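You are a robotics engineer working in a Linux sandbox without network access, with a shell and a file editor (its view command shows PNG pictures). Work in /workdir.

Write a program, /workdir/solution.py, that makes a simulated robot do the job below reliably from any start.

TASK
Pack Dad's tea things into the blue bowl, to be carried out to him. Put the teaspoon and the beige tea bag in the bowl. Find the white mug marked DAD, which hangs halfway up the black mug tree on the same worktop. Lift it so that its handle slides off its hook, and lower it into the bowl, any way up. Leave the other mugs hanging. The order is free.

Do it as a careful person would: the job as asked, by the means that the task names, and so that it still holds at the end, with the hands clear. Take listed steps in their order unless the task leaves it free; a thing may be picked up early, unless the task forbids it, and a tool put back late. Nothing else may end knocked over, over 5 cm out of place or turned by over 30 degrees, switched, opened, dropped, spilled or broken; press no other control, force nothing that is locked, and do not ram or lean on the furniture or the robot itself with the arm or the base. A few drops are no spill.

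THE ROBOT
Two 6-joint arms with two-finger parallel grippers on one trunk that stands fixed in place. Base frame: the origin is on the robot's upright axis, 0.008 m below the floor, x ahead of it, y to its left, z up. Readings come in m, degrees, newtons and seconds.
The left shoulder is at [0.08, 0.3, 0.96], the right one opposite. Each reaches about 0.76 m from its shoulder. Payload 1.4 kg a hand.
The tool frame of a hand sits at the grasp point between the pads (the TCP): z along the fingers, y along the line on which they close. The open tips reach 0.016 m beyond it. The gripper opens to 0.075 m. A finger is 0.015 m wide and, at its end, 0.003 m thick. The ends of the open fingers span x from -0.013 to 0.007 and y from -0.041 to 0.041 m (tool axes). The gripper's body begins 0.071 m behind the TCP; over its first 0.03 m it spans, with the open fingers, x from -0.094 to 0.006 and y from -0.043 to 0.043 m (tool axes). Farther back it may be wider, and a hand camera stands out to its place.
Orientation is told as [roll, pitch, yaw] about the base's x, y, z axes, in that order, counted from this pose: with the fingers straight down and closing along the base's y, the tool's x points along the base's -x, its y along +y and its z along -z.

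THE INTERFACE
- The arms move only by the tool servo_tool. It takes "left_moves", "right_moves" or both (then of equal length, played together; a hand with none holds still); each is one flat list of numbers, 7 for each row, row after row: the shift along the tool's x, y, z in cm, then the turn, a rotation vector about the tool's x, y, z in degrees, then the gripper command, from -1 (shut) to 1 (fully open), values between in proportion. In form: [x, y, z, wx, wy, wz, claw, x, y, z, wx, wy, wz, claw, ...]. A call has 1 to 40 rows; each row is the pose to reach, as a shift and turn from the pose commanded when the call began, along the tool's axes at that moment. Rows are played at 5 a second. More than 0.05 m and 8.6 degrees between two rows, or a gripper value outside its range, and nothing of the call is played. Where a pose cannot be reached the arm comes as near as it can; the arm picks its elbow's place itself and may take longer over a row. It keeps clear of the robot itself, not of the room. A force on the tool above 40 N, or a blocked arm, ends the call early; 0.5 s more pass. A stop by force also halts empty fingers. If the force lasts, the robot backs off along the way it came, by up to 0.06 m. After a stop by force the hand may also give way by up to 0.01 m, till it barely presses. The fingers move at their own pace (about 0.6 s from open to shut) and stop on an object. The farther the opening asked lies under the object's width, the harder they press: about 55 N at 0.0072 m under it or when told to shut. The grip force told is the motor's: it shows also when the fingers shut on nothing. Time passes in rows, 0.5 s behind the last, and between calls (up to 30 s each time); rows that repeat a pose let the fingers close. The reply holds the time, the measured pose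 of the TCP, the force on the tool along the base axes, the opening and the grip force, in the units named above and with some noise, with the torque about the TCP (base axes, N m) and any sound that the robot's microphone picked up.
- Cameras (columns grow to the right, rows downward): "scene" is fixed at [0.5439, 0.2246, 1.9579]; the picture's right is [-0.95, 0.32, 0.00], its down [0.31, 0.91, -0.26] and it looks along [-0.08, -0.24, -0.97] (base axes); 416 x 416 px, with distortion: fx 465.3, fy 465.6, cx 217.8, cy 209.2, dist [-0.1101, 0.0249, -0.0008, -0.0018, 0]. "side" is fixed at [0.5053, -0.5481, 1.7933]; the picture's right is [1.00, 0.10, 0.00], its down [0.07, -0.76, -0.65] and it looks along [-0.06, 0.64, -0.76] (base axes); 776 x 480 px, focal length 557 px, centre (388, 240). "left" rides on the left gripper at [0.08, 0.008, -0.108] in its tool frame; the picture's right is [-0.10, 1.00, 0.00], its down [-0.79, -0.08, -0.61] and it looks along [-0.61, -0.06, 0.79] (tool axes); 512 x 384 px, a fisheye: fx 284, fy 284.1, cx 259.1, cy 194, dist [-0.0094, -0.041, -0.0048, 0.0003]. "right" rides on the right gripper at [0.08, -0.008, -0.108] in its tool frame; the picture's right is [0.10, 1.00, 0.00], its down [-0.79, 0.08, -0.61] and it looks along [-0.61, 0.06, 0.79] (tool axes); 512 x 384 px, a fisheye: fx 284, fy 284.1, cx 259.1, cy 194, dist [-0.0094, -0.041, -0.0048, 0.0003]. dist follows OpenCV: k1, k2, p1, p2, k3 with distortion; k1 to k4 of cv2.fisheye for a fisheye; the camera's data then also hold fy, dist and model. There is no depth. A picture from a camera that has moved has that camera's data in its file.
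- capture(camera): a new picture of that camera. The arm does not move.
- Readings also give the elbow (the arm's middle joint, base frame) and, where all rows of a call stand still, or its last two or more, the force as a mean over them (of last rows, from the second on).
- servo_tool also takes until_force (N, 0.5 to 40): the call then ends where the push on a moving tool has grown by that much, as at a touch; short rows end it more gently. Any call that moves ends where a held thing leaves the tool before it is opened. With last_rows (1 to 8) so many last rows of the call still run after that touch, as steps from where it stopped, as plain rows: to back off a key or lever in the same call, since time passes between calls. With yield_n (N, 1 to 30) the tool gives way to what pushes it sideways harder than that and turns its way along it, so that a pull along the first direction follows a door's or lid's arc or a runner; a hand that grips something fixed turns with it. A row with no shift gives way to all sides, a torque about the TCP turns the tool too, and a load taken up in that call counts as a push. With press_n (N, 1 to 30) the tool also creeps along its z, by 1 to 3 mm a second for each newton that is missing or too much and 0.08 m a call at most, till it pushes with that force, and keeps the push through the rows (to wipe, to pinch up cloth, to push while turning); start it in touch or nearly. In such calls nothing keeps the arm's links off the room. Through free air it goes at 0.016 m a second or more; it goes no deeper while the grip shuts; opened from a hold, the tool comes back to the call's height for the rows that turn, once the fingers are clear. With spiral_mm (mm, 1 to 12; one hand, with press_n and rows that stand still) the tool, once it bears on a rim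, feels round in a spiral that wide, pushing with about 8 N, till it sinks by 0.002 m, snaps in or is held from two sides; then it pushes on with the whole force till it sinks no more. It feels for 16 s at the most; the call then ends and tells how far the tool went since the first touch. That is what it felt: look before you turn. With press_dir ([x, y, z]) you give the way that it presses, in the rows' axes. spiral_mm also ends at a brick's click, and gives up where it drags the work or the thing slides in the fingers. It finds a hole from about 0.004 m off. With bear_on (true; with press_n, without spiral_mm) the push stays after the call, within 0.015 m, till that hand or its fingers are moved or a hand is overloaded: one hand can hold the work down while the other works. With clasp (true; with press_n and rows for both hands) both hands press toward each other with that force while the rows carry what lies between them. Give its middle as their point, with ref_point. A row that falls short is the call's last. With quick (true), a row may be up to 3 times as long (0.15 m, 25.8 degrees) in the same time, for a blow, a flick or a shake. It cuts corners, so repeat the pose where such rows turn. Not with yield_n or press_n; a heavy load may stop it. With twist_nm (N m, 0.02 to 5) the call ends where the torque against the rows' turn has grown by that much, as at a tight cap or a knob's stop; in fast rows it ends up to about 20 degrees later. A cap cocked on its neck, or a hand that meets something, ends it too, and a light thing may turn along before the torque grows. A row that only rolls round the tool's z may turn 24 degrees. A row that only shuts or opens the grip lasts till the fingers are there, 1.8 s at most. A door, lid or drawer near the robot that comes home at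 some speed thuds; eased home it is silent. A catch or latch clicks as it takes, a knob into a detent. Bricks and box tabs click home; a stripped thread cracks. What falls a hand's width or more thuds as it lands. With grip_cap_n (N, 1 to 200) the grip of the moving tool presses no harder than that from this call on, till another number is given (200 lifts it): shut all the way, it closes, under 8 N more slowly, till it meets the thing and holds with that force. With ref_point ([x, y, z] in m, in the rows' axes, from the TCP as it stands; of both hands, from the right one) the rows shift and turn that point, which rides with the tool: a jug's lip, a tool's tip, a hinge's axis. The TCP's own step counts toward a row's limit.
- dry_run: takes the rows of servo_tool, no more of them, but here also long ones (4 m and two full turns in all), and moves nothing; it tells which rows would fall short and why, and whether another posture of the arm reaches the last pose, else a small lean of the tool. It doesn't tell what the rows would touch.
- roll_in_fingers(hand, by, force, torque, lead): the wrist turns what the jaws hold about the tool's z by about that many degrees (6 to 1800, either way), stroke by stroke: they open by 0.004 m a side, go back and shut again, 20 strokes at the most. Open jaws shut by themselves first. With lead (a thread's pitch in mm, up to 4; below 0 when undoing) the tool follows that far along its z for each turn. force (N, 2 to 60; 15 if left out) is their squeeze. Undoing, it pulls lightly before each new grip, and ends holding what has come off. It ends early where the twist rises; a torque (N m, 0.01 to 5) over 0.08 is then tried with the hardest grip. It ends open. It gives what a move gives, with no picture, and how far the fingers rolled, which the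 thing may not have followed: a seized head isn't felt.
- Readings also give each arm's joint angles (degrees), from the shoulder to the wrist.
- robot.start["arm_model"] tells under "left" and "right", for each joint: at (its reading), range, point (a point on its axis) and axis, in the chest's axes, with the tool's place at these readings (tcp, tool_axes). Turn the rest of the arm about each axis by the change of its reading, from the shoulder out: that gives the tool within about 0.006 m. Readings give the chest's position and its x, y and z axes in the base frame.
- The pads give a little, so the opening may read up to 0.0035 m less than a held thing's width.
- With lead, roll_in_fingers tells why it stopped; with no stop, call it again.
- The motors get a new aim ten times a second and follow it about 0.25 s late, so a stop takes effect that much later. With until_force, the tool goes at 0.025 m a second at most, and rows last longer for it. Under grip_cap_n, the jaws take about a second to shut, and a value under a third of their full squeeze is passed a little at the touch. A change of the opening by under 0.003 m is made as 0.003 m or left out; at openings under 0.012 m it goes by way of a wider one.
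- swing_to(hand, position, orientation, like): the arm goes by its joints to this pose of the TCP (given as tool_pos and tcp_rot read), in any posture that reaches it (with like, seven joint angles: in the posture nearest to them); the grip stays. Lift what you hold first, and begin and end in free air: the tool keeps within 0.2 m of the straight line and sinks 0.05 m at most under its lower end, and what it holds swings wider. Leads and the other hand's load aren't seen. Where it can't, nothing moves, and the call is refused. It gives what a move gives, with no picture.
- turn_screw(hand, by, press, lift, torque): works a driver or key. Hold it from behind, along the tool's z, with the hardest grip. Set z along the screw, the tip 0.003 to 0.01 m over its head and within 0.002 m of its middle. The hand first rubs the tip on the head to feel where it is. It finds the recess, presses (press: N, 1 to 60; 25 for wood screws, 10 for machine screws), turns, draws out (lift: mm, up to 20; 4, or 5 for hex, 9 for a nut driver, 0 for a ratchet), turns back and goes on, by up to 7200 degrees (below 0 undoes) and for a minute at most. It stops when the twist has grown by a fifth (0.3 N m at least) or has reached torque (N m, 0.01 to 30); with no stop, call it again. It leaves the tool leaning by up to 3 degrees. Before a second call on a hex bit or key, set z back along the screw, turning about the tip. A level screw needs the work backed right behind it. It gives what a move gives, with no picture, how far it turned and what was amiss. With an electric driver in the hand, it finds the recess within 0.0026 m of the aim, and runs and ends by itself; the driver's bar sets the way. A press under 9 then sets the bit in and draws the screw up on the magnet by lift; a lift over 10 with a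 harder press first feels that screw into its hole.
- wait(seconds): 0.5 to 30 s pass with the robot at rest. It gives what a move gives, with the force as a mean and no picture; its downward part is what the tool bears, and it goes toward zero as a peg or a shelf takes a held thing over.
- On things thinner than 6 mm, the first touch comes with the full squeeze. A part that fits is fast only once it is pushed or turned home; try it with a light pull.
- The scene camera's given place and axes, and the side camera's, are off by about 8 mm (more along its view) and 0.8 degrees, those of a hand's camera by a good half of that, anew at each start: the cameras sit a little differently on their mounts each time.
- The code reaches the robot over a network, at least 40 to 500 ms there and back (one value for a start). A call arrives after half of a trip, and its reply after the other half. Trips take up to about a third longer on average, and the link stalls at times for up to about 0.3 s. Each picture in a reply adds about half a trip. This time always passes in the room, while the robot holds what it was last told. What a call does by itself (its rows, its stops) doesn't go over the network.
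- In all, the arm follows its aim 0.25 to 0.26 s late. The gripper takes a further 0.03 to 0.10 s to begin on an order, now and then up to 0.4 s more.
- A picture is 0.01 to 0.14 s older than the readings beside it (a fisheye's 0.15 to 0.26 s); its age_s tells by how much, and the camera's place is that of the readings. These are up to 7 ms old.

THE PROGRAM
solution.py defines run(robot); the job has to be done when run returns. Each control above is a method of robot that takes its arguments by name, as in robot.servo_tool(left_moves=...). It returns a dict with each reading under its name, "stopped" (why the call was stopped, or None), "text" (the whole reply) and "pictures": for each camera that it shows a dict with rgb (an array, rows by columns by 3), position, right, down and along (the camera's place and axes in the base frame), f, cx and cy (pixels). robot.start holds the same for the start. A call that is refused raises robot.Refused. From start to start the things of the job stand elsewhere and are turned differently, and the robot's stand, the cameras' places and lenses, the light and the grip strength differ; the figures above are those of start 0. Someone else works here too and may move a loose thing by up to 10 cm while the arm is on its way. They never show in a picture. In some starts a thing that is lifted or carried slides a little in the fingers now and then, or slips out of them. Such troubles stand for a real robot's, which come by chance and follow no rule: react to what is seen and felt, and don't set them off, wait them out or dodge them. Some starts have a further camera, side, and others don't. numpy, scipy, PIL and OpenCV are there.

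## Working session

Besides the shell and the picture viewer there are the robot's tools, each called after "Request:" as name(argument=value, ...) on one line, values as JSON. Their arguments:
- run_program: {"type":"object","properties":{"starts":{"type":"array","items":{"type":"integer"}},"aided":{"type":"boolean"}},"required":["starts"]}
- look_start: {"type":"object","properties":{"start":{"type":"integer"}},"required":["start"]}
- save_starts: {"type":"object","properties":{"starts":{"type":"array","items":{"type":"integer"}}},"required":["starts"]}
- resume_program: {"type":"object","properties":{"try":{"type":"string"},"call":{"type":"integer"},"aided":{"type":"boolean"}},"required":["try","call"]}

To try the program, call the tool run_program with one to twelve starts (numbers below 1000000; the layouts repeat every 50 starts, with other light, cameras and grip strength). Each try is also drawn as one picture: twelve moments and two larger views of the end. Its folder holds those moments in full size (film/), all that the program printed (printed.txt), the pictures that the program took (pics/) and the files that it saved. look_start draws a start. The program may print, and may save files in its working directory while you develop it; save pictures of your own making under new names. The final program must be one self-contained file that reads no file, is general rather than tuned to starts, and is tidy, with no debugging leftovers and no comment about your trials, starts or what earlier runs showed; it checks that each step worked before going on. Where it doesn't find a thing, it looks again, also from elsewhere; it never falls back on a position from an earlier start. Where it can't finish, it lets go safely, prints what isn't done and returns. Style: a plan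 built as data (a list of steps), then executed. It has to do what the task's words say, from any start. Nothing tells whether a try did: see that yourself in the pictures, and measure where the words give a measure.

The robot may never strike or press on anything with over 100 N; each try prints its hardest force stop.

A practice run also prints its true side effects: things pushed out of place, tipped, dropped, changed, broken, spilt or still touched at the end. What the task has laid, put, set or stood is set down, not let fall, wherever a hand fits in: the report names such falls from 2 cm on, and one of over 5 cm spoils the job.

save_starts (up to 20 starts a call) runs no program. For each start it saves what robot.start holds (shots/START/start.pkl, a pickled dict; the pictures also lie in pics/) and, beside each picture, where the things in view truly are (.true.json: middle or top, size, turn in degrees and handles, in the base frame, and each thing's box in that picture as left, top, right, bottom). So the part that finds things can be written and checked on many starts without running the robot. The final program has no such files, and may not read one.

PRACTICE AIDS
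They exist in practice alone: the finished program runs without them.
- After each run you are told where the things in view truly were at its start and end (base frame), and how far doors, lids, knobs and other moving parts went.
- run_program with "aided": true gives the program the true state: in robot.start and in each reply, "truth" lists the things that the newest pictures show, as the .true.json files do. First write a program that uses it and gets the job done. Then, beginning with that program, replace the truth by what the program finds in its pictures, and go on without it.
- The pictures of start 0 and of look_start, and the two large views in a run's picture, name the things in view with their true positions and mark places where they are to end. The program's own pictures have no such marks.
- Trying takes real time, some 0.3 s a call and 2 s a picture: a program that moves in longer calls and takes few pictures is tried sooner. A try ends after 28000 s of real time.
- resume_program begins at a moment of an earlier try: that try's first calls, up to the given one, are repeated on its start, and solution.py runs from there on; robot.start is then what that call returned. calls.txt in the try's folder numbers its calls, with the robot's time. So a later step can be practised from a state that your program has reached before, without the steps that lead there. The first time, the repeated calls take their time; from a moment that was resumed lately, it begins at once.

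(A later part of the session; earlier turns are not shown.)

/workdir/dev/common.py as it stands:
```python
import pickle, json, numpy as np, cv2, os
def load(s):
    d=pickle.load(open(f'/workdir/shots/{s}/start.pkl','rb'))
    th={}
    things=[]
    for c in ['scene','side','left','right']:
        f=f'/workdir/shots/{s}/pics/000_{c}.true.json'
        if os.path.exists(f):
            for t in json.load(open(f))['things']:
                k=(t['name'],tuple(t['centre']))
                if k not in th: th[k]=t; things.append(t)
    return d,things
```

View /workdir/dev/side0.png

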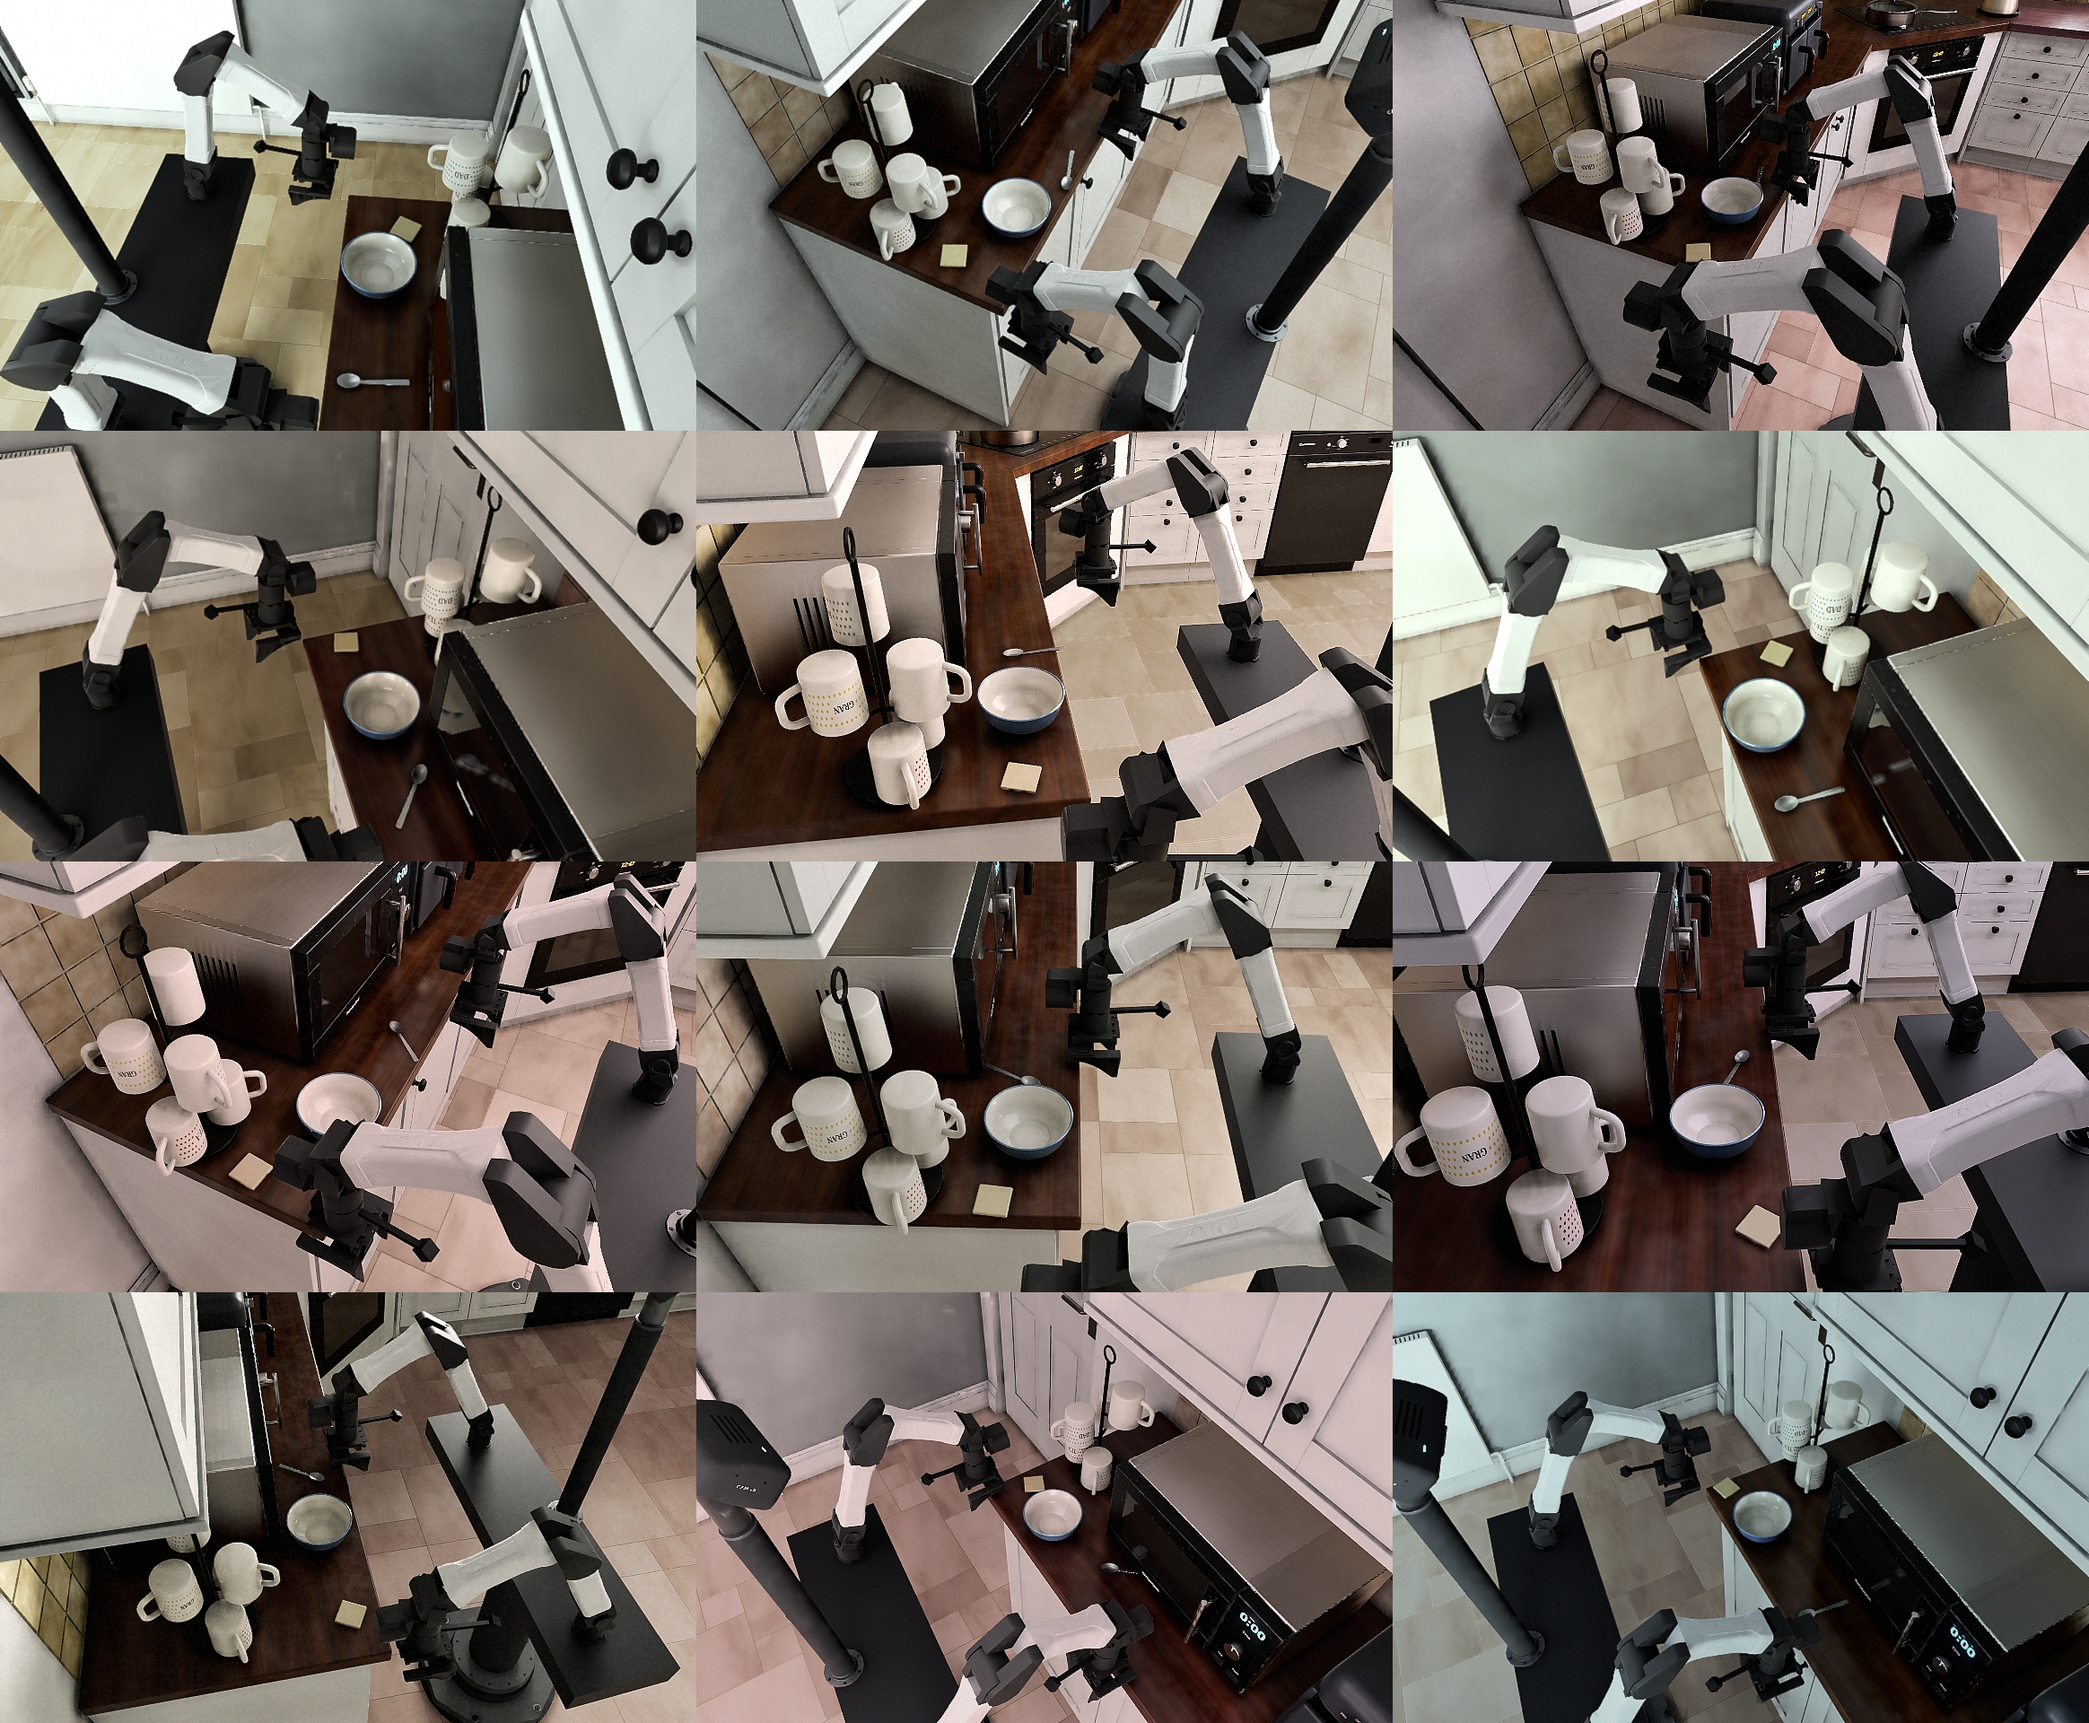

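```bash
cd /workdir; python3 - <<'E'
import sys; sys.path.insert(0,'dev')
from common import *
np.set_printoptions(precision=3,suppress=True,linewidth=200)
for s in range(40):
    d,th=load(s)
    g=lambda n:[t for t in th if t['name']==n]
    sp,bw,tb=g('teaspoon')[0],g('cereal bowl')[0],g('tea bag')[0]
    z=bw['foot_top_z'][0]
    m=[t for t in g('mug') if abs(t['centre'][2]-z-0.19)<0.02][0]
    a=np.radians(m['yaw']-165); R=np.array([[np.cos(a),np.sin(a)],[-np.sin(a),np.cos(a)]])
    rel=lambda t:R@(np.array(t['centre'][:2])-m['centre'][:2])
    print(s,'z',z,'mug',m['centre'],m['yaw'],m['tilt'],'| sp',sp['centre'][:2],sp['yaw'],sp['tilt'],'bw',bw['centre'][:2],'tb',tb['centre'][:2],tb['tilt'],'| rel',rel(sp),rel(bw),rel(tb),[rel(t) for t in g('microwave door')+g('mug tree')], len(g('mug')))
print(set(t['name'] for s in range(40) for t in load(s)[1]))
ims=[]
for s in [4,8,7,5,3,0]:
    d,th=load(s)
    t=[t for t in json.load(open(f'shots/{s}/pics/000_side.true.json'))['things'] if t['name']=='mug' and t['centre'][2]>1.05][0]
    b=t['box']; cx,cy=(b[0]+b[2])//2,(b[1]+b[3])//2
    im=cv2.copyMakeBorder(d['pictures']['side']['rgb'],200,200,200,200,0)[cy+70:cy+330,cx+70:cx+330]
    ims.append(cv2.resize(im,None,fx=2.5,fy=2.5,interpolation=cv2.INTER_CUBIC))
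cv2.imwrite('dev/z.png',np.vstack([np.hstack(ims[i*3:i*3+3]) for i in range(2)])[...,::-1])
E
```

```text
0 z 0.917 mug [0.66, 0.201, 1.108] 165.0 180 | sp [0.524, -0.188] -176.0 0 bw [0.52, 0.035] tb [0.577, 0.169] 0 | rel [-0.136 -0.389] [-0.14  -0.166] [-0.083 -0.032] [array([-0.026, -0.422])] 3
1 z 0.916 mug [0.668, 0.215, 1.107] 169.0 180 | sp [0.499, -0.119] 111.0 0 bw [0.531, 0.07] tb [0.6, 0.222] 0 | rel [-0.192 -0.321] [-0.147 -0.135] [-0.067  0.012] [array([-0.022, -0.408])] 3
2 z 0.909 mug [0.68, 0.022, 1.1] 164.0 180 | sp [0.54, -0.278] 104.0 0 bw [0.547, -0.117] tb [0.562, 0.04] 0 | rel [-0.135 -0.302] [-0.131 -0.141] [-0.118  0.016] [array([-0.022, -0.445])] 3
3 z 0.906 mug [0.748, 0.122, 1.097] 159.0 180 | sp [0.564, -0.183] 44.0 0 bw [0.583, -0.009] tb [0.595, 0.21] 0 | rel [-0.151 -0.323] [-0.15  -0.148] [-0.161  0.072] [array([-0.058, -0.374])] 2
4 z 0.913 mug [0.688, 0.051, 1.104] 166.0 180 | sp [0.519, -0.276] 8.0 0 bw [0.558, -0.073] tb [0.568, 0.069] 0 | rel [-0.175 -0.324] [-0.132 -0.122] [-0.12  0.02] [array([-0.021, -0.417])] 2
5 z 0.913 mug [0.673, 0.142, 1.104] 158.0 180 | sp [0.513, -0.127] 170.0 0 bw [0.505, 0.034] tb [0.615, 0.182] 0 | rel [-0.126 -0.286] [-0.154 -0.128] [-0.062  0.033] [array([-0.022, -0.408]), array([ 0.077, -0.021])] 3
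6 z 0.905 mug [0.704, 0.27, 1.096] 168.0 180 | sp [0.553, -0.146] -41.0 0 bw [0.563, 0.117] tb [0.642, 0.281] 0 | rel [-0.173 -0.408] [-0.149 -0.145] [-0.061  0.014] [array([-0.026, -0.433]), array([ 0.077, -0.021])] 3
7 z 0.906 mug [0.681, 0.063, 1.097] 166.0 180 | sp [0.599, -0.217] 152.0 0 bw [0.552, -0.061] tb [0.6, 0.072] 0 | rel [-0.087 -0.279] [-0.131 -0.122] [-0.081  0.01 ] [array([-0.021, -0.452]), array([ 0.078, -0.02 ])] 3
8 z 0.913 mug [0.764, 0.174, 1.104] 163.0 180 | sp [0.561, -0.171] -115.0 0 bw [0.597, 0.013] tb [0.544, 0.193] 0 | rel [-0.191 -0.352] [-0.161 -0.167] [-0.221  0.011] [array([-0.074, -0.375])] 2
9 z 0.903 mug [0.742, 0.135, 1.094] 161.0 180 | sp [0.569, -0.266] 140.0 0 bw [0.568, -0.062] tb [0.554, 0.163] 0 | rel [-0.145 -0.412] [-0.16  -0.209] [-0.189  0.015] [array([-0.057, -0.375])] 2
10 z 0.91 mug [0.671, 0.213, 1.101] 168.0 180 | sp [0.639, -0.123] 144.0 0 bw [0.545, 0.086] tb [0.57, 0.233] 0 | rel [-0.05  -0.334] [-0.132 -0.12 ] [-0.1    0.025] [array([-0.025, -0.406]), array([ 0.078, -0.021])] 3
11 z 0.911 mug [0.729, 0.207, 1.102] 168.0 180 | sp [0.621, -0.215] 177.0 0 bw [0.59, 0.061] tb [0.558, 0.222] 0 | rel [-0.13  -0.416] [-0.146 -0.139] [-0.17   0.024] [array([-0.022, -0.434]), array([ 0.078, -0.021])] 3
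12 z 0.911 mug [0.689, 0.227, 1.102] 170.0 180 | sp [0.524, -0.177] -136.0 0 bw [0.546, 0.058] tb [0.567, 0.219] 0 | rel [-0.2   -0.388] [-0.157 -0.156] [-0.122  0.003] [array([-0.051, -0.375])] 2
13 z 0.911 mug [0.7, 0.089, 1.102] 162.0 180 | sp [0.509, -0.21] 158.0 0 bw [0.561, -0.024] tb [0.585, 0.148] 0 | rel [-0.175 -0.309] [-0.133 -0.12 ] [-0.118  0.053] [array([-0.027, -0.351])] 2
14 z 0.903 mug [0.687, 0.3, 1.094] 170.0 180 | sp [0.551, 0.009] 145.0 0 bw [0.556, 0.177] tb [0.561, 0.317] 0 | rel [-0.161 -0.278] [-0.141 -0.111] [-0.124  0.028] [array([-0.027, -0.413]), array([ 0.077, -0.022])] 3
15 z 0.909 mug [0.709, 0.126, 1.1] 161.0 180 | sp [0.548, -0.26] 85.0 0 bw [0.569, 0.014] tb [0.532, 0.174] 0 | rel [-0.134 -0.396] [-0.132 -0.121] [-0.18   0.036] [array([-0.021, -0.411]), array([ 0.078, -0.021])] 3
16 z 0.918 mug [0.668, 0.089, 1.109] 161.0 180 | sp [0.502, -0.229] 29.0 0 bw [0.516, 0.013] tb [0.572, 0.162] 0 | rel [-0.143 -0.329] [-0.146 -0.086] [-0.101  0.066] [array([-0.022, -0.339]), array([ 0.078, -0.021])] 3
17 z 0.919 mug [0.651, 0.269, 1.11] 167.0 180 | sp [0.594, -0.027] 107.0 0 bw [0.524, 0.143] tb [0.46, 0.275] 0 | rel [-0.067 -0.294] [-0.131 -0.121] [-0.191  0.013] [array([-0.023, -0.415]), array([ 0.077, -0.021])] 3
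18 z 0.901 mug [0.683, 0.068, 1.092] 159.0 180 | sp [0.561, -0.217] -65.0 0 bw [0.507, -0.046] tb [0.63, 0.072] 0 | rel [-0.092 -0.296] [-0.163 -0.132] [-0.053 -0.002] [array([-0.024, -0.333])] 2
19 z 0.915 mug [0.707, 0.257, 1.106] 166.0 180 | sp [0.594, -0.045] 172.0 0 bw [0.558, 0.098] tb [0.607, 0.264] 0 | rel [-0.118 -0.3  ] [-0.152 -0.156] [-0.1    0.009] [array([-0.023, -0.435]), array([ 0.078, -0.02 ])] 3
20 z 0.918 mug [0.697, 0.149, 1.109] 160.0 180 | sp [0.525, -0.195] 82.0 0 bw [0.528, -0.022] tb [0.564, 0.14] 0 | rel [-0.141 -0.358] [-0.153 -0.185] [-0.132 -0.021] [array([-0.025, -0.412]), array([ 0.078, -0.021])] 3
21 z 0.904 mug [0.697, 0.321, 1.095] 168.0 180 | sp [0.621, -0.002] 115.0 0 bw [0.562, 0.175] tb [0.601, 0.325] 0 | rel [-0.093 -0.319] [-0.142 -0.139] [-0.096  0.009] [array([-0.021, -0.439]), array([ 0.078, -0.02 ])] 3
22 z 0.919 mug [0.773, 0.203, 1.11] 166.0 180 | sp [0.649, -0.1] 111.0 0 bw [0.642, 0.08] tb [0.567, 0.209] 0 | rel [-0.129 -0.301] [-0.133 -0.121] [-0.206  0.01 ] [array([-0.081, -0.375])] 2
23 z 0.908 mug [0.685, 0.067, 1.099] 166.0 180 | sp [0.605, -0.165] -10.0 0 bw [0.555, -0.056] tb [0.523, 0.084] 0 | rel [-0.084 -0.231] [-0.132 -0.121] [-0.162  0.02 ] [array([-0.025, -0.436])] 3
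24 z 0.91 mug [0.717, 0.146, 1.101] 164.0 180 | sp [0.631, -0.131] -45.0 0 bw [0.584, 0.027] tb [0.524, 0.159] 0 | rel [-0.081 -0.278] [-0.131 -0.121] [-0.193  0.01 ] [array([-0.022, -0.341]), array([ 0.077, -0.021])] 3
25 z 0.903 mug [0.72, 0.105, 1.094] 159.0 180 | sp [0.533, -0.26] 73.0 0 bw [0.562, -0.025] tb [0.598, 0.143] 0 | rel [-0.148 -0.383] [-0.144 -0.146] [-0.125  0.025] [array([-0.026, -0.427])] 2
26 z 0.909 mug [0.707, 0.185, 1.1] 158.0 180 | sp [0.508, -0.03] -177.0 0 bw [0.562, 0.081] tb [0.582, 0.209] 0 | rel [-0.171 -0.238] [-0.131 -0.121] [-0.127  0.009] [array([-0.023, -0.43 ]), array([ 0.078, -0.021])] 3
27 z 0.919 mug [0.731, 0.164, 1.11] 172.0 180 | sp [0.612, -0.177] -53.0 0 bw [0.614, 0.028] tb [0.681, 0.164] 0 | rel [-0.16  -0.324] [-0.133 -0.121] [-0.05   0.006] [array([-0.027, -0.432]), array([ 0.077, -0.022])] 3
28 z 0.919 mug [0.692, 0.22, 1.11] 170.0 180 | sp [0.63, -0.037] -179.0 0 bw [0.557, 0.075] tb [0.594, 0.217] 0 | rel [-0.084 -0.251] [-0.147 -0.133] [-0.098  0.006] [array([-0.024, -0.403]), array([ 0.077, -0.021])] 3
29 z 0.912 mug [0.764, 0.179, 1.103] 160.0 180 | sp [0.573, -0.109] -43.0 0 bw [0.595, 0.042] tb [0.629, 0.19] 0 | rel [-0.165 -0.304] [-0.156 -0.151] [-0.135 -0.001] [array([-0.02 , -0.457])] 2
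30 z 0.905 mug [0.702, 0.281, 1.096] 167.0 180 | sp [0.561, -0.099] -69.0 0 bw [0.548, 0.139] tb [0.577, 0.298] 0 | rel [-0.154 -0.375] [-0.159 -0.137] [-0.124  0.021] [array([-0.021, -0.423]), array([ 0.077, -0.021])] 3
31 z 0.915 mug [0.721, 0.186, 1.106] 166.0 180 | sp [0.552, -0.193] -102.0 0 bw [0.557, 0.055] tb [0.644, 0.195] 0 | rel [-0.176 -0.376] [-0.166 -0.128] [-0.077  0.01 ] [array([-0.025, -0.436]), array([ 0.078, -0.02 ])] 3
32 z 0.9 mug [0.721, 0.13, 1.091] 160.0 180 | sp [0.579, -0.136] 173.0 0 bw [0.556, -0.026] tb [0.53, 0.192] 0 | rel [-0.118 -0.277] [-0.151 -0.17 ] [-0.196  0.045] [array([-0.046, -0.374]), array([ 0.078, -0.02 ])] 3
33 z 0.918 mug [0.735, 0.223, 1.109] 168.0 180 | sp [0.565, -0.118] -5.0 0 bw [0.561, 0.085] tb [0.568, 0.245] 0 | rel [-0.188 -0.332] [-0.181 -0.129] [-0.166  0.031] [array([-0.071, -0.374]), array([ 0.077, -0.021])] 3
34 z 0.901 mug [0.656, 0.249, 1.092] 172.0 180 | sp [0.588, -0.065] -9.0 0 bw [0.538, 0.114] tb [0.582, 0.35] 0 | rel [-0.106 -0.303] [-0.134 -0.12 ] [-0.061  0.109] [array([-0.027, -0.348]), array([ 0.077, -0.022])] 3
35 z 0.911 mug [0.722, 0.268, 1.102] 165.0 180 | sp [0.554, -0.13] -33.0 0 bw [0.572, 0.117] tb [0.616, 0.272] 0 | rel [-0.168 -0.398] [-0.15  -0.151] [-0.106  0.004] [array([-0.027, -0.435]), array([ 0.077, -0.021])] 3
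36 z 0.914 mug [0.648, 0.142, 1.105] 169.0 180 | sp [0.591, -0.15] 83.0 0 bw [0.525, 0.012] tb [0.487, 0.236] 0 | rel [-0.077 -0.287] [-0.132 -0.121] [-0.154  0.105] [array([-0.023, -0.343])] 2
37 z 0.906 mug [0.72, 0.05, 1.097] 165.0 180 | sp [0.547, -0.243] 43.0 0 bw [0.587, -0.071] tb [0.492, 0.137] 0 | rel [-0.173 -0.293] [-0.133 -0.121] [-0.228  0.087] [array([-0.062, -0.375])] 2
38 z 0.916 mug [0.552, 0.181, 1.107] -146.0 180 | sp [0.662, -0.147] 103.0 0 bw [0.558, 0.002] tb [0.405, 0.115] 0 | rel [-0.175 -0.298] [-0.131 -0.122] [-0.146  0.068] [array([ 0.077, -0.02 ])] 4
39 z 0.908 mug [0.664, 0.291, 1.099] 168.0 180 | sp [0.498, -0.104] 58.0 0 bw [0.538, 0.164] tb [0.545, 0.301] 0 | rel [-0.186 -0.386] [-0.132 -0.12 ] [-0.118  0.016] [array([-0.026, -0.417]), array([ 0.077, -0.021])] 3
{'microwave start button', 'mug tree', 'pan cupboard door', 'microwave stop button', 'microwave time dial', 'bakeware cupboard door', 'microwave turntable', 'tea bag', 'mug', 'microwave door', 'cereal bowl', 'teaspoon'}
```

View /workdir/dev/z.png

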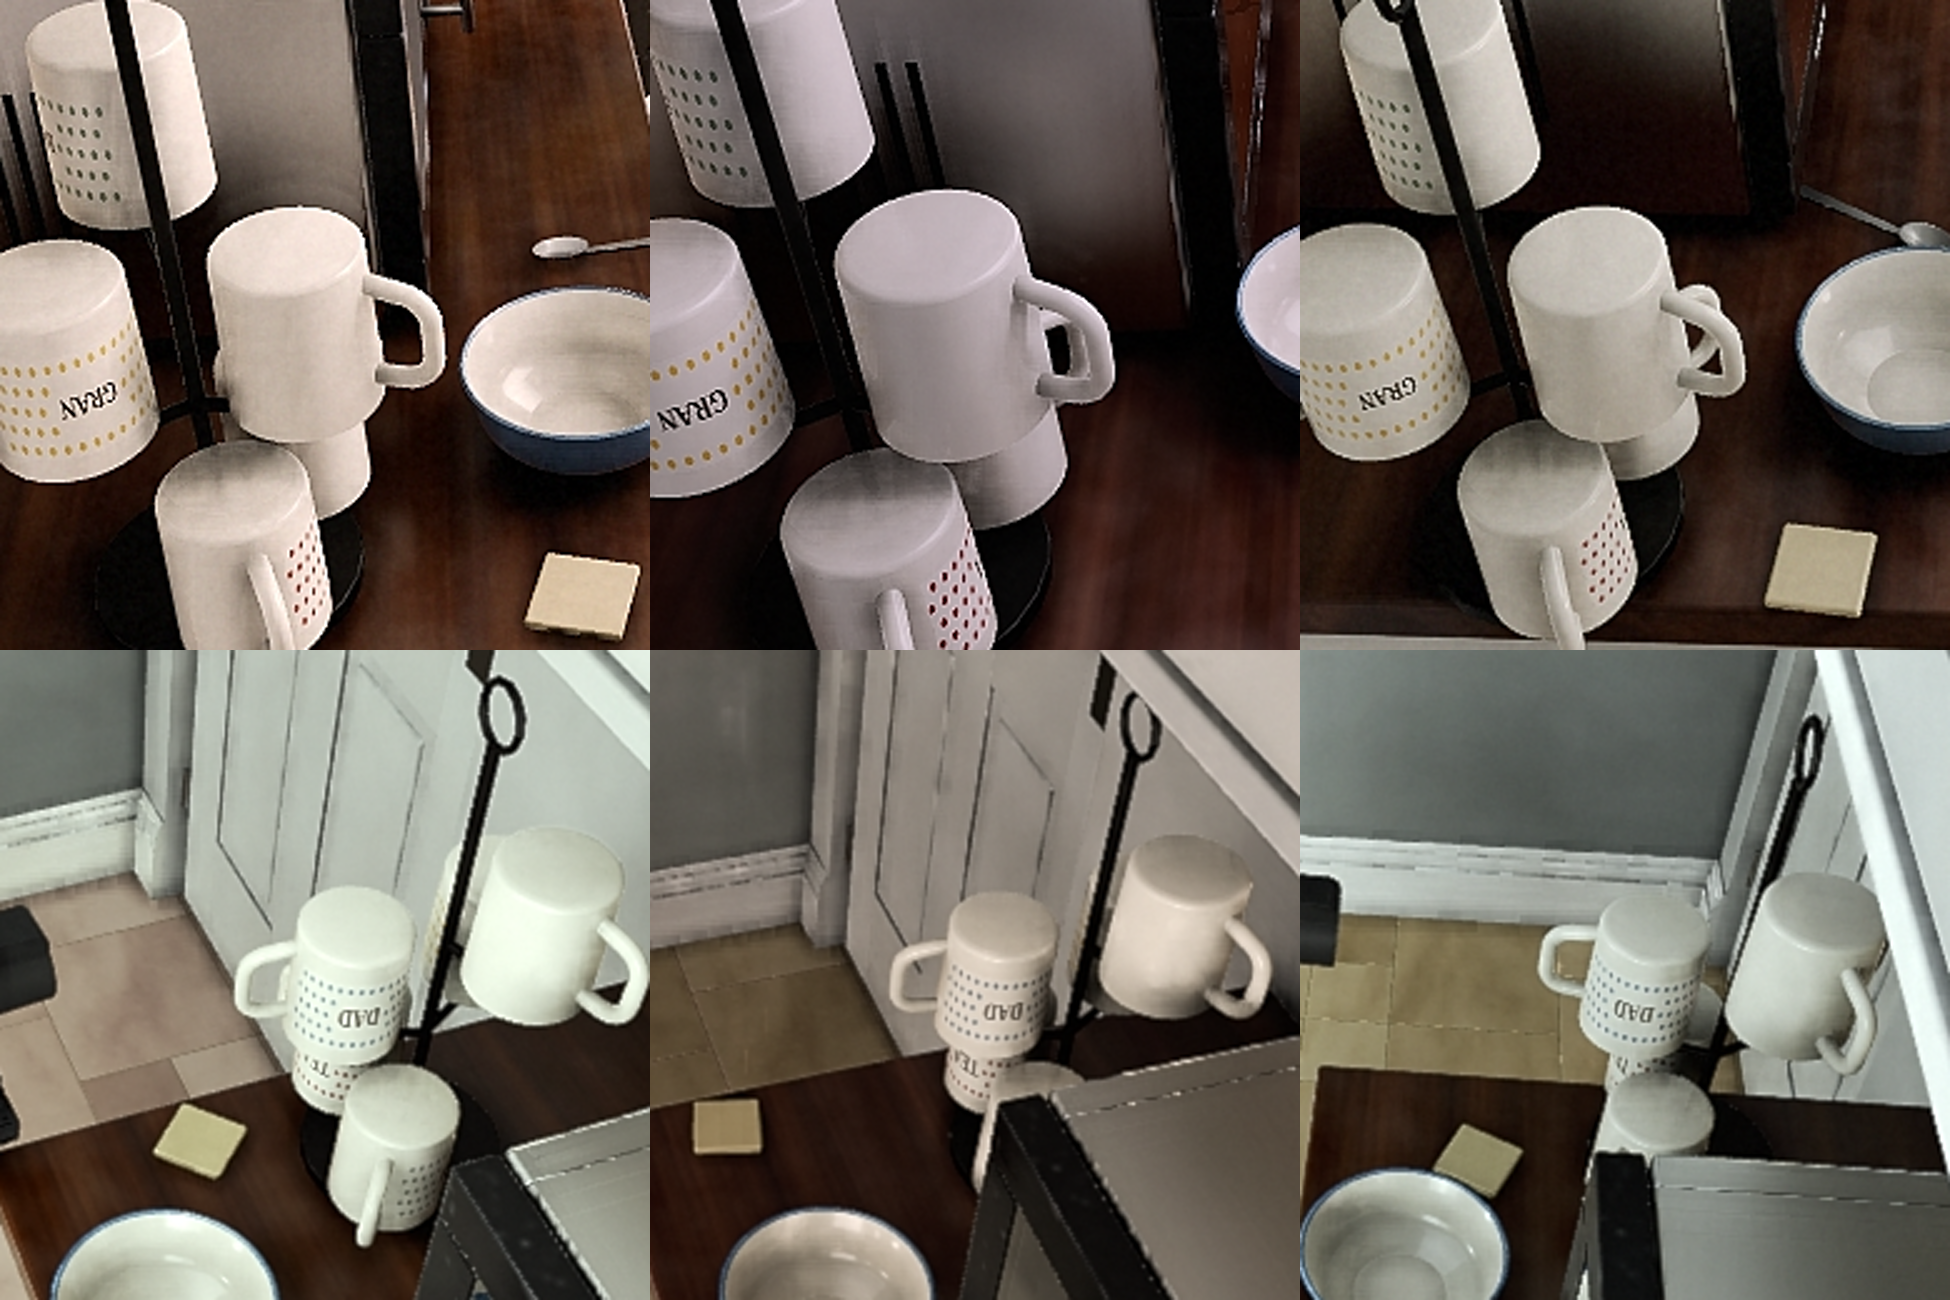

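View /workdir/dev/scene1.png

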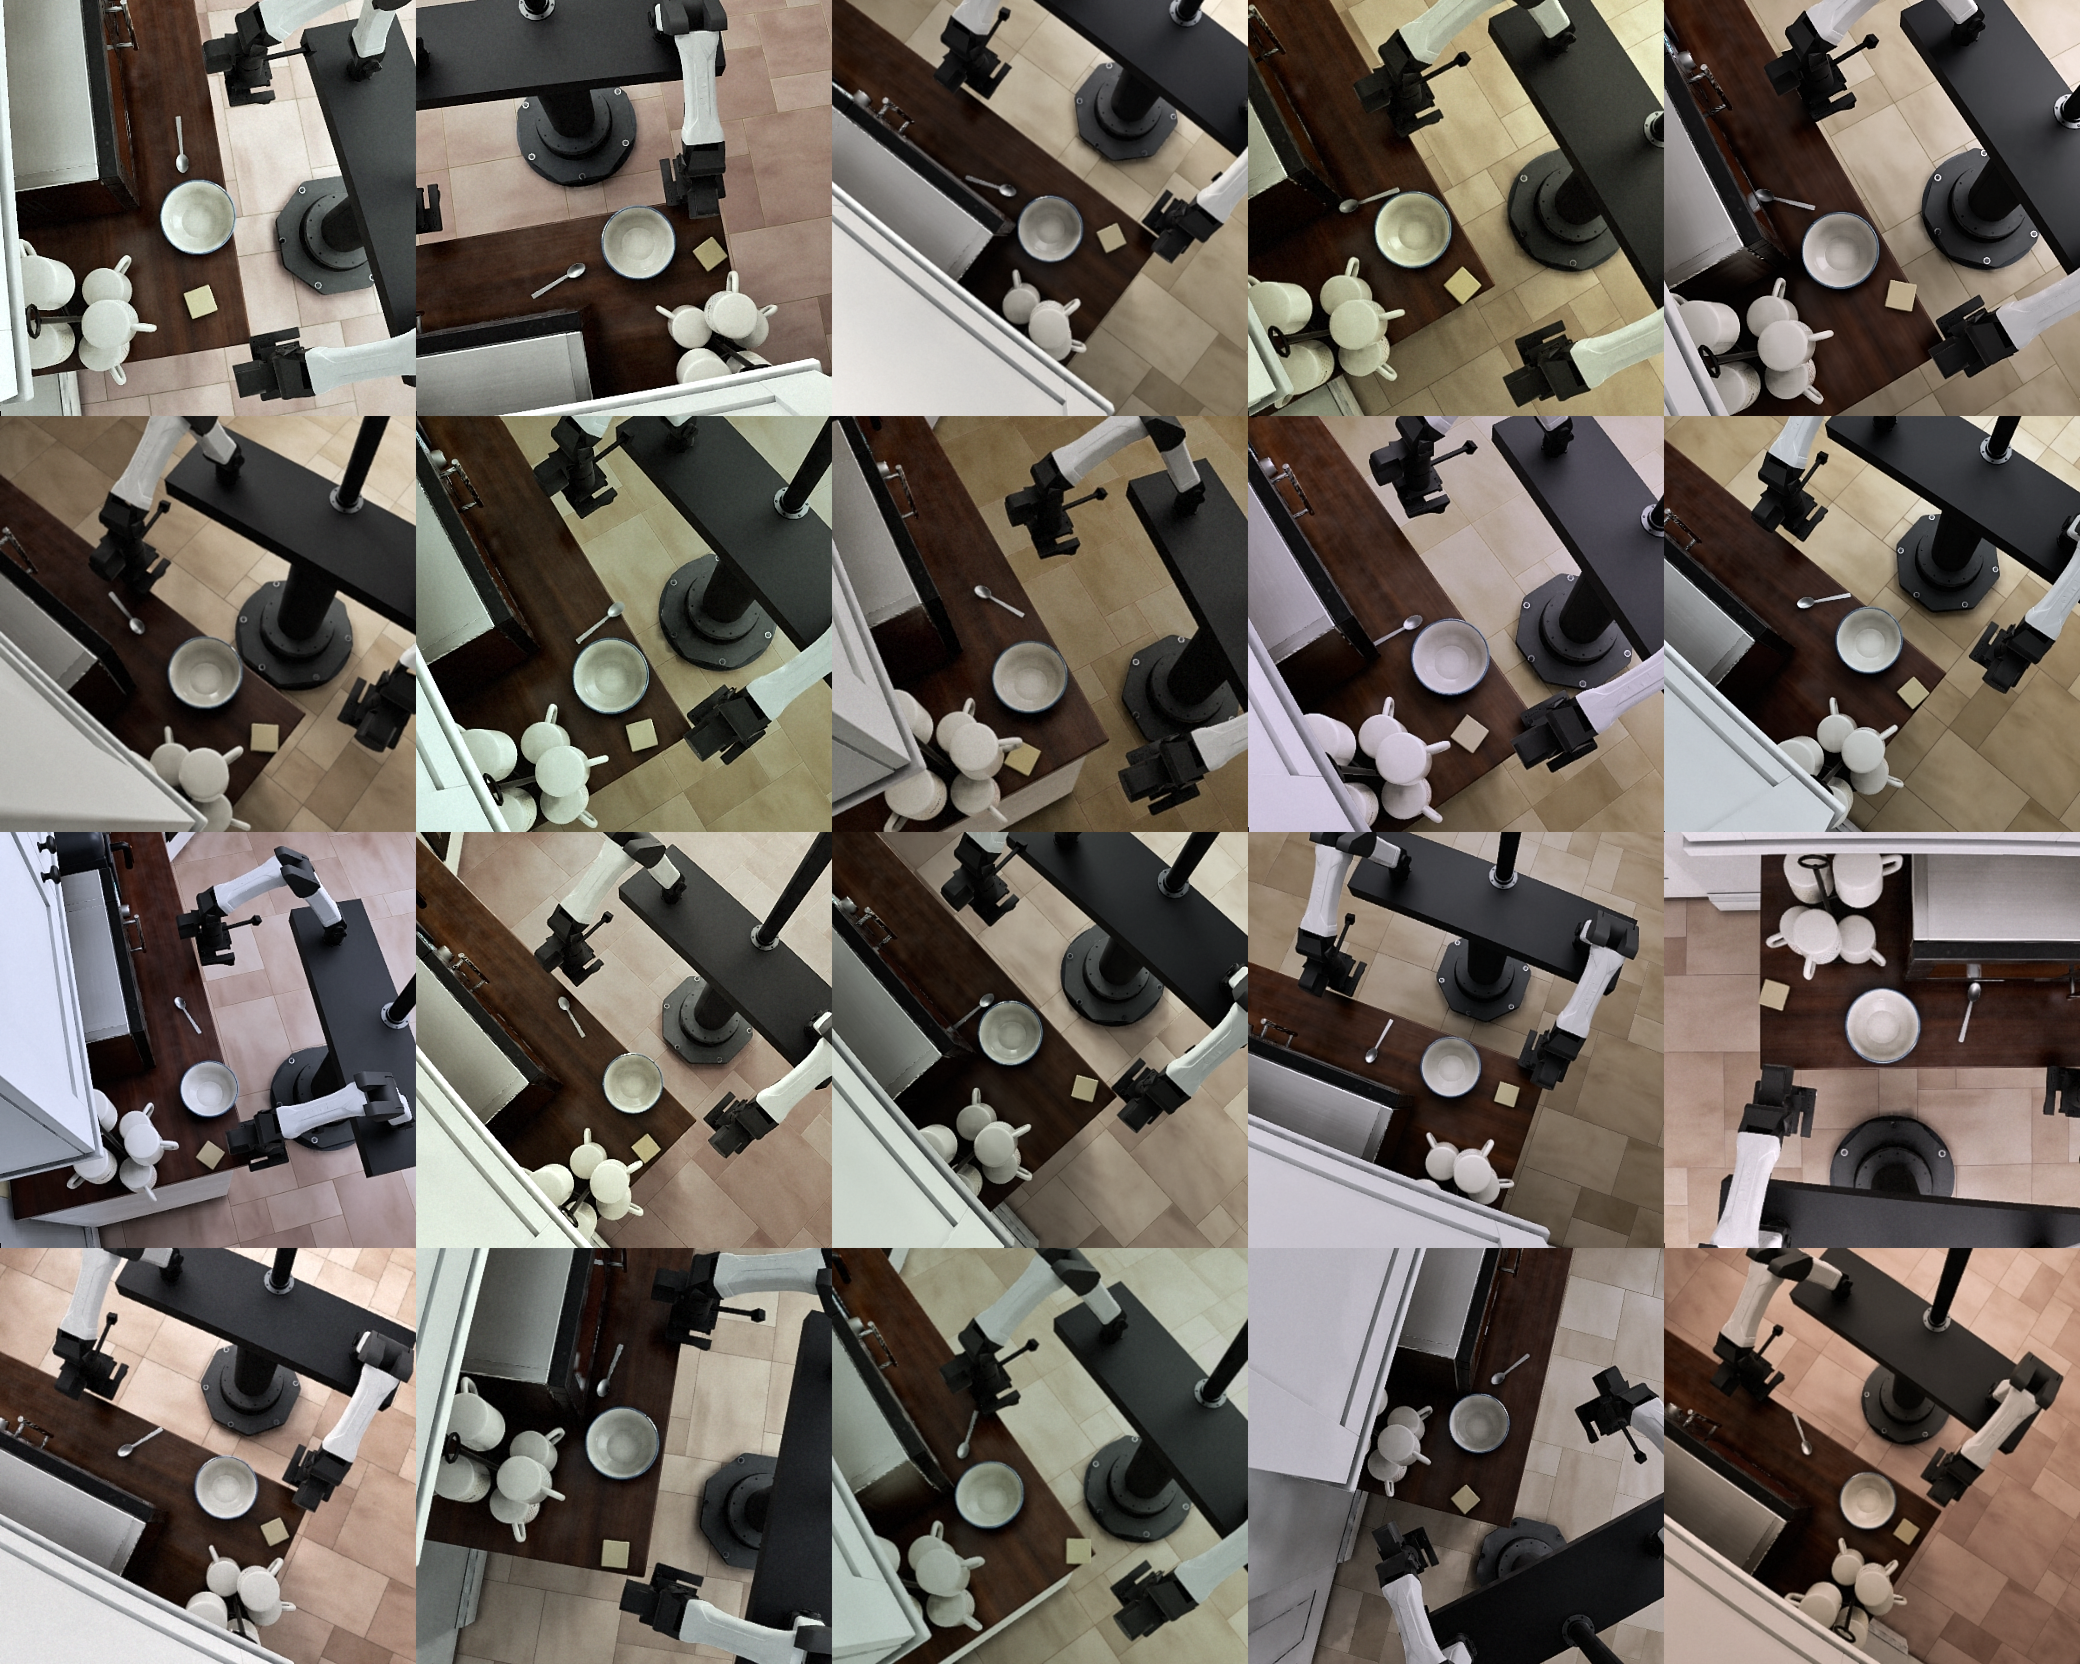

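Request:
look_start(start=38)

```text
time_s: 0.0
left_tool_pos: [0.3021, 0.3025, 0.8904]
left_tcp_rot: [0.3, 0.9, 0.0]
left_wrist_force: [-0.2, 0.0, -0.1]
left_wrist_torque: [0.0, -0.03, -0.01]
left_width: 0.0749
left_gripper_force: 0.1
left_joint angles: [-0.3, 7.6, 0.0, 117.5, 55.8, 90.3, -0.3]
left_elbow: [0.1151, 0.3, 1.2221]
right_tool_pos: [0.3954, -0.3008, 0.8844]
right_tcp_rot: [0.4, 0.3, 0.0]
right_wrist_force: [0.5, 0.0, 0.1]
right_wrist_torque: [0.0, 0.03, -0.04]
right_width: 0.0749
right_gripper_force: 0.1
right_joint angles: [-0.3, 26.7, 0.0, 93.5, 60.1, 89.6, -0.3]
right_elbow: [0.1989, -0.3011, 1.1961]
chest position: [-0.0002, -0.0001, 0.9601]
chest axes: [[1.0, 0.0, 0.0], [0.0, 1.0, 0.0], [0.0, 0.0, 1.0]]
pictures: runs/003_start38/pics/000_scene.png, runs/003_start38/pics/000_right.png, runs/003_start38/pics/000_left.png, runs/003_start38/pics/000_side.png
```

Request:
save_starts(starts=[40,41,42,43,44,45,46,47,48,49,88,138,50,100])

```text
shots/40: start.pkl, pics/000_scene.true.json, pics/000_right.true.json, pics/000_left.true.json, pics/000_side.true.json
shots/41: start.pkl, pics/000_scene.true.json, pics/000_right.true.json, pics/000_left.true.json, pics/000_side.true.json
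shots/42: start.pkl, pics/000_scene.true.json, pics/000_right.true.json, pics/000_left.true.json, pics/000_side.true.json
shots/43: start.pkl, pics/000_scene.true.json, pics/000_right.true.json, pics/000_left.true.json, pics/000_side.true.json
shots/44: start.pkl, pics/000_scene.true.json, pics/000_right.true.json, pics/000_left.true.json, pics/000_side.true.json
shots/45: start.pkl, pics/000_scene.true.json, pics/000_right.true.json, pics/000_left.true.json, pics/000_side.true.json
shots/46: start.pkl, pics/000_scene.true.json, pics/000_right.true.json, pics/000_left.true.json, pics/000_side.true.json
shots/47: start.pkl, pics/000_scene.true.json, pics/000_right.true.json, pics/000_left.true.json, pics/000_side.true.json
shots/48: start.pkl, pics/000_scene.true.json, pics/000_right.true.json, pics/000_left.true.json, pics/000_side.true.json
shots/49: start.pkl, pics/000_scene.true.json, pics/000_right.true.json, pics/000_left.true.json, pics/000_side.true.json
shots/88: start.pkl, pics/000_scene.true.json, pics/000_right.true.json, pics/000_left.true.json, pics/000_side.true.json
shots/138: start.pkl, pics/000_scene.true.json, pics/000_right.true.json, pics/000_left.true.json, pics/000_side.true.json
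shots/50: start.pkl, pics/000_scene.true.json, pics/000_right.true.json, pics/000_left.true.json, pics/000_side.true.json
shots/100: start.pkl, pics/000_scene.true.json, pics/000_right.true.json, pics/000_left.true.json, pics/000_side.true.json
```

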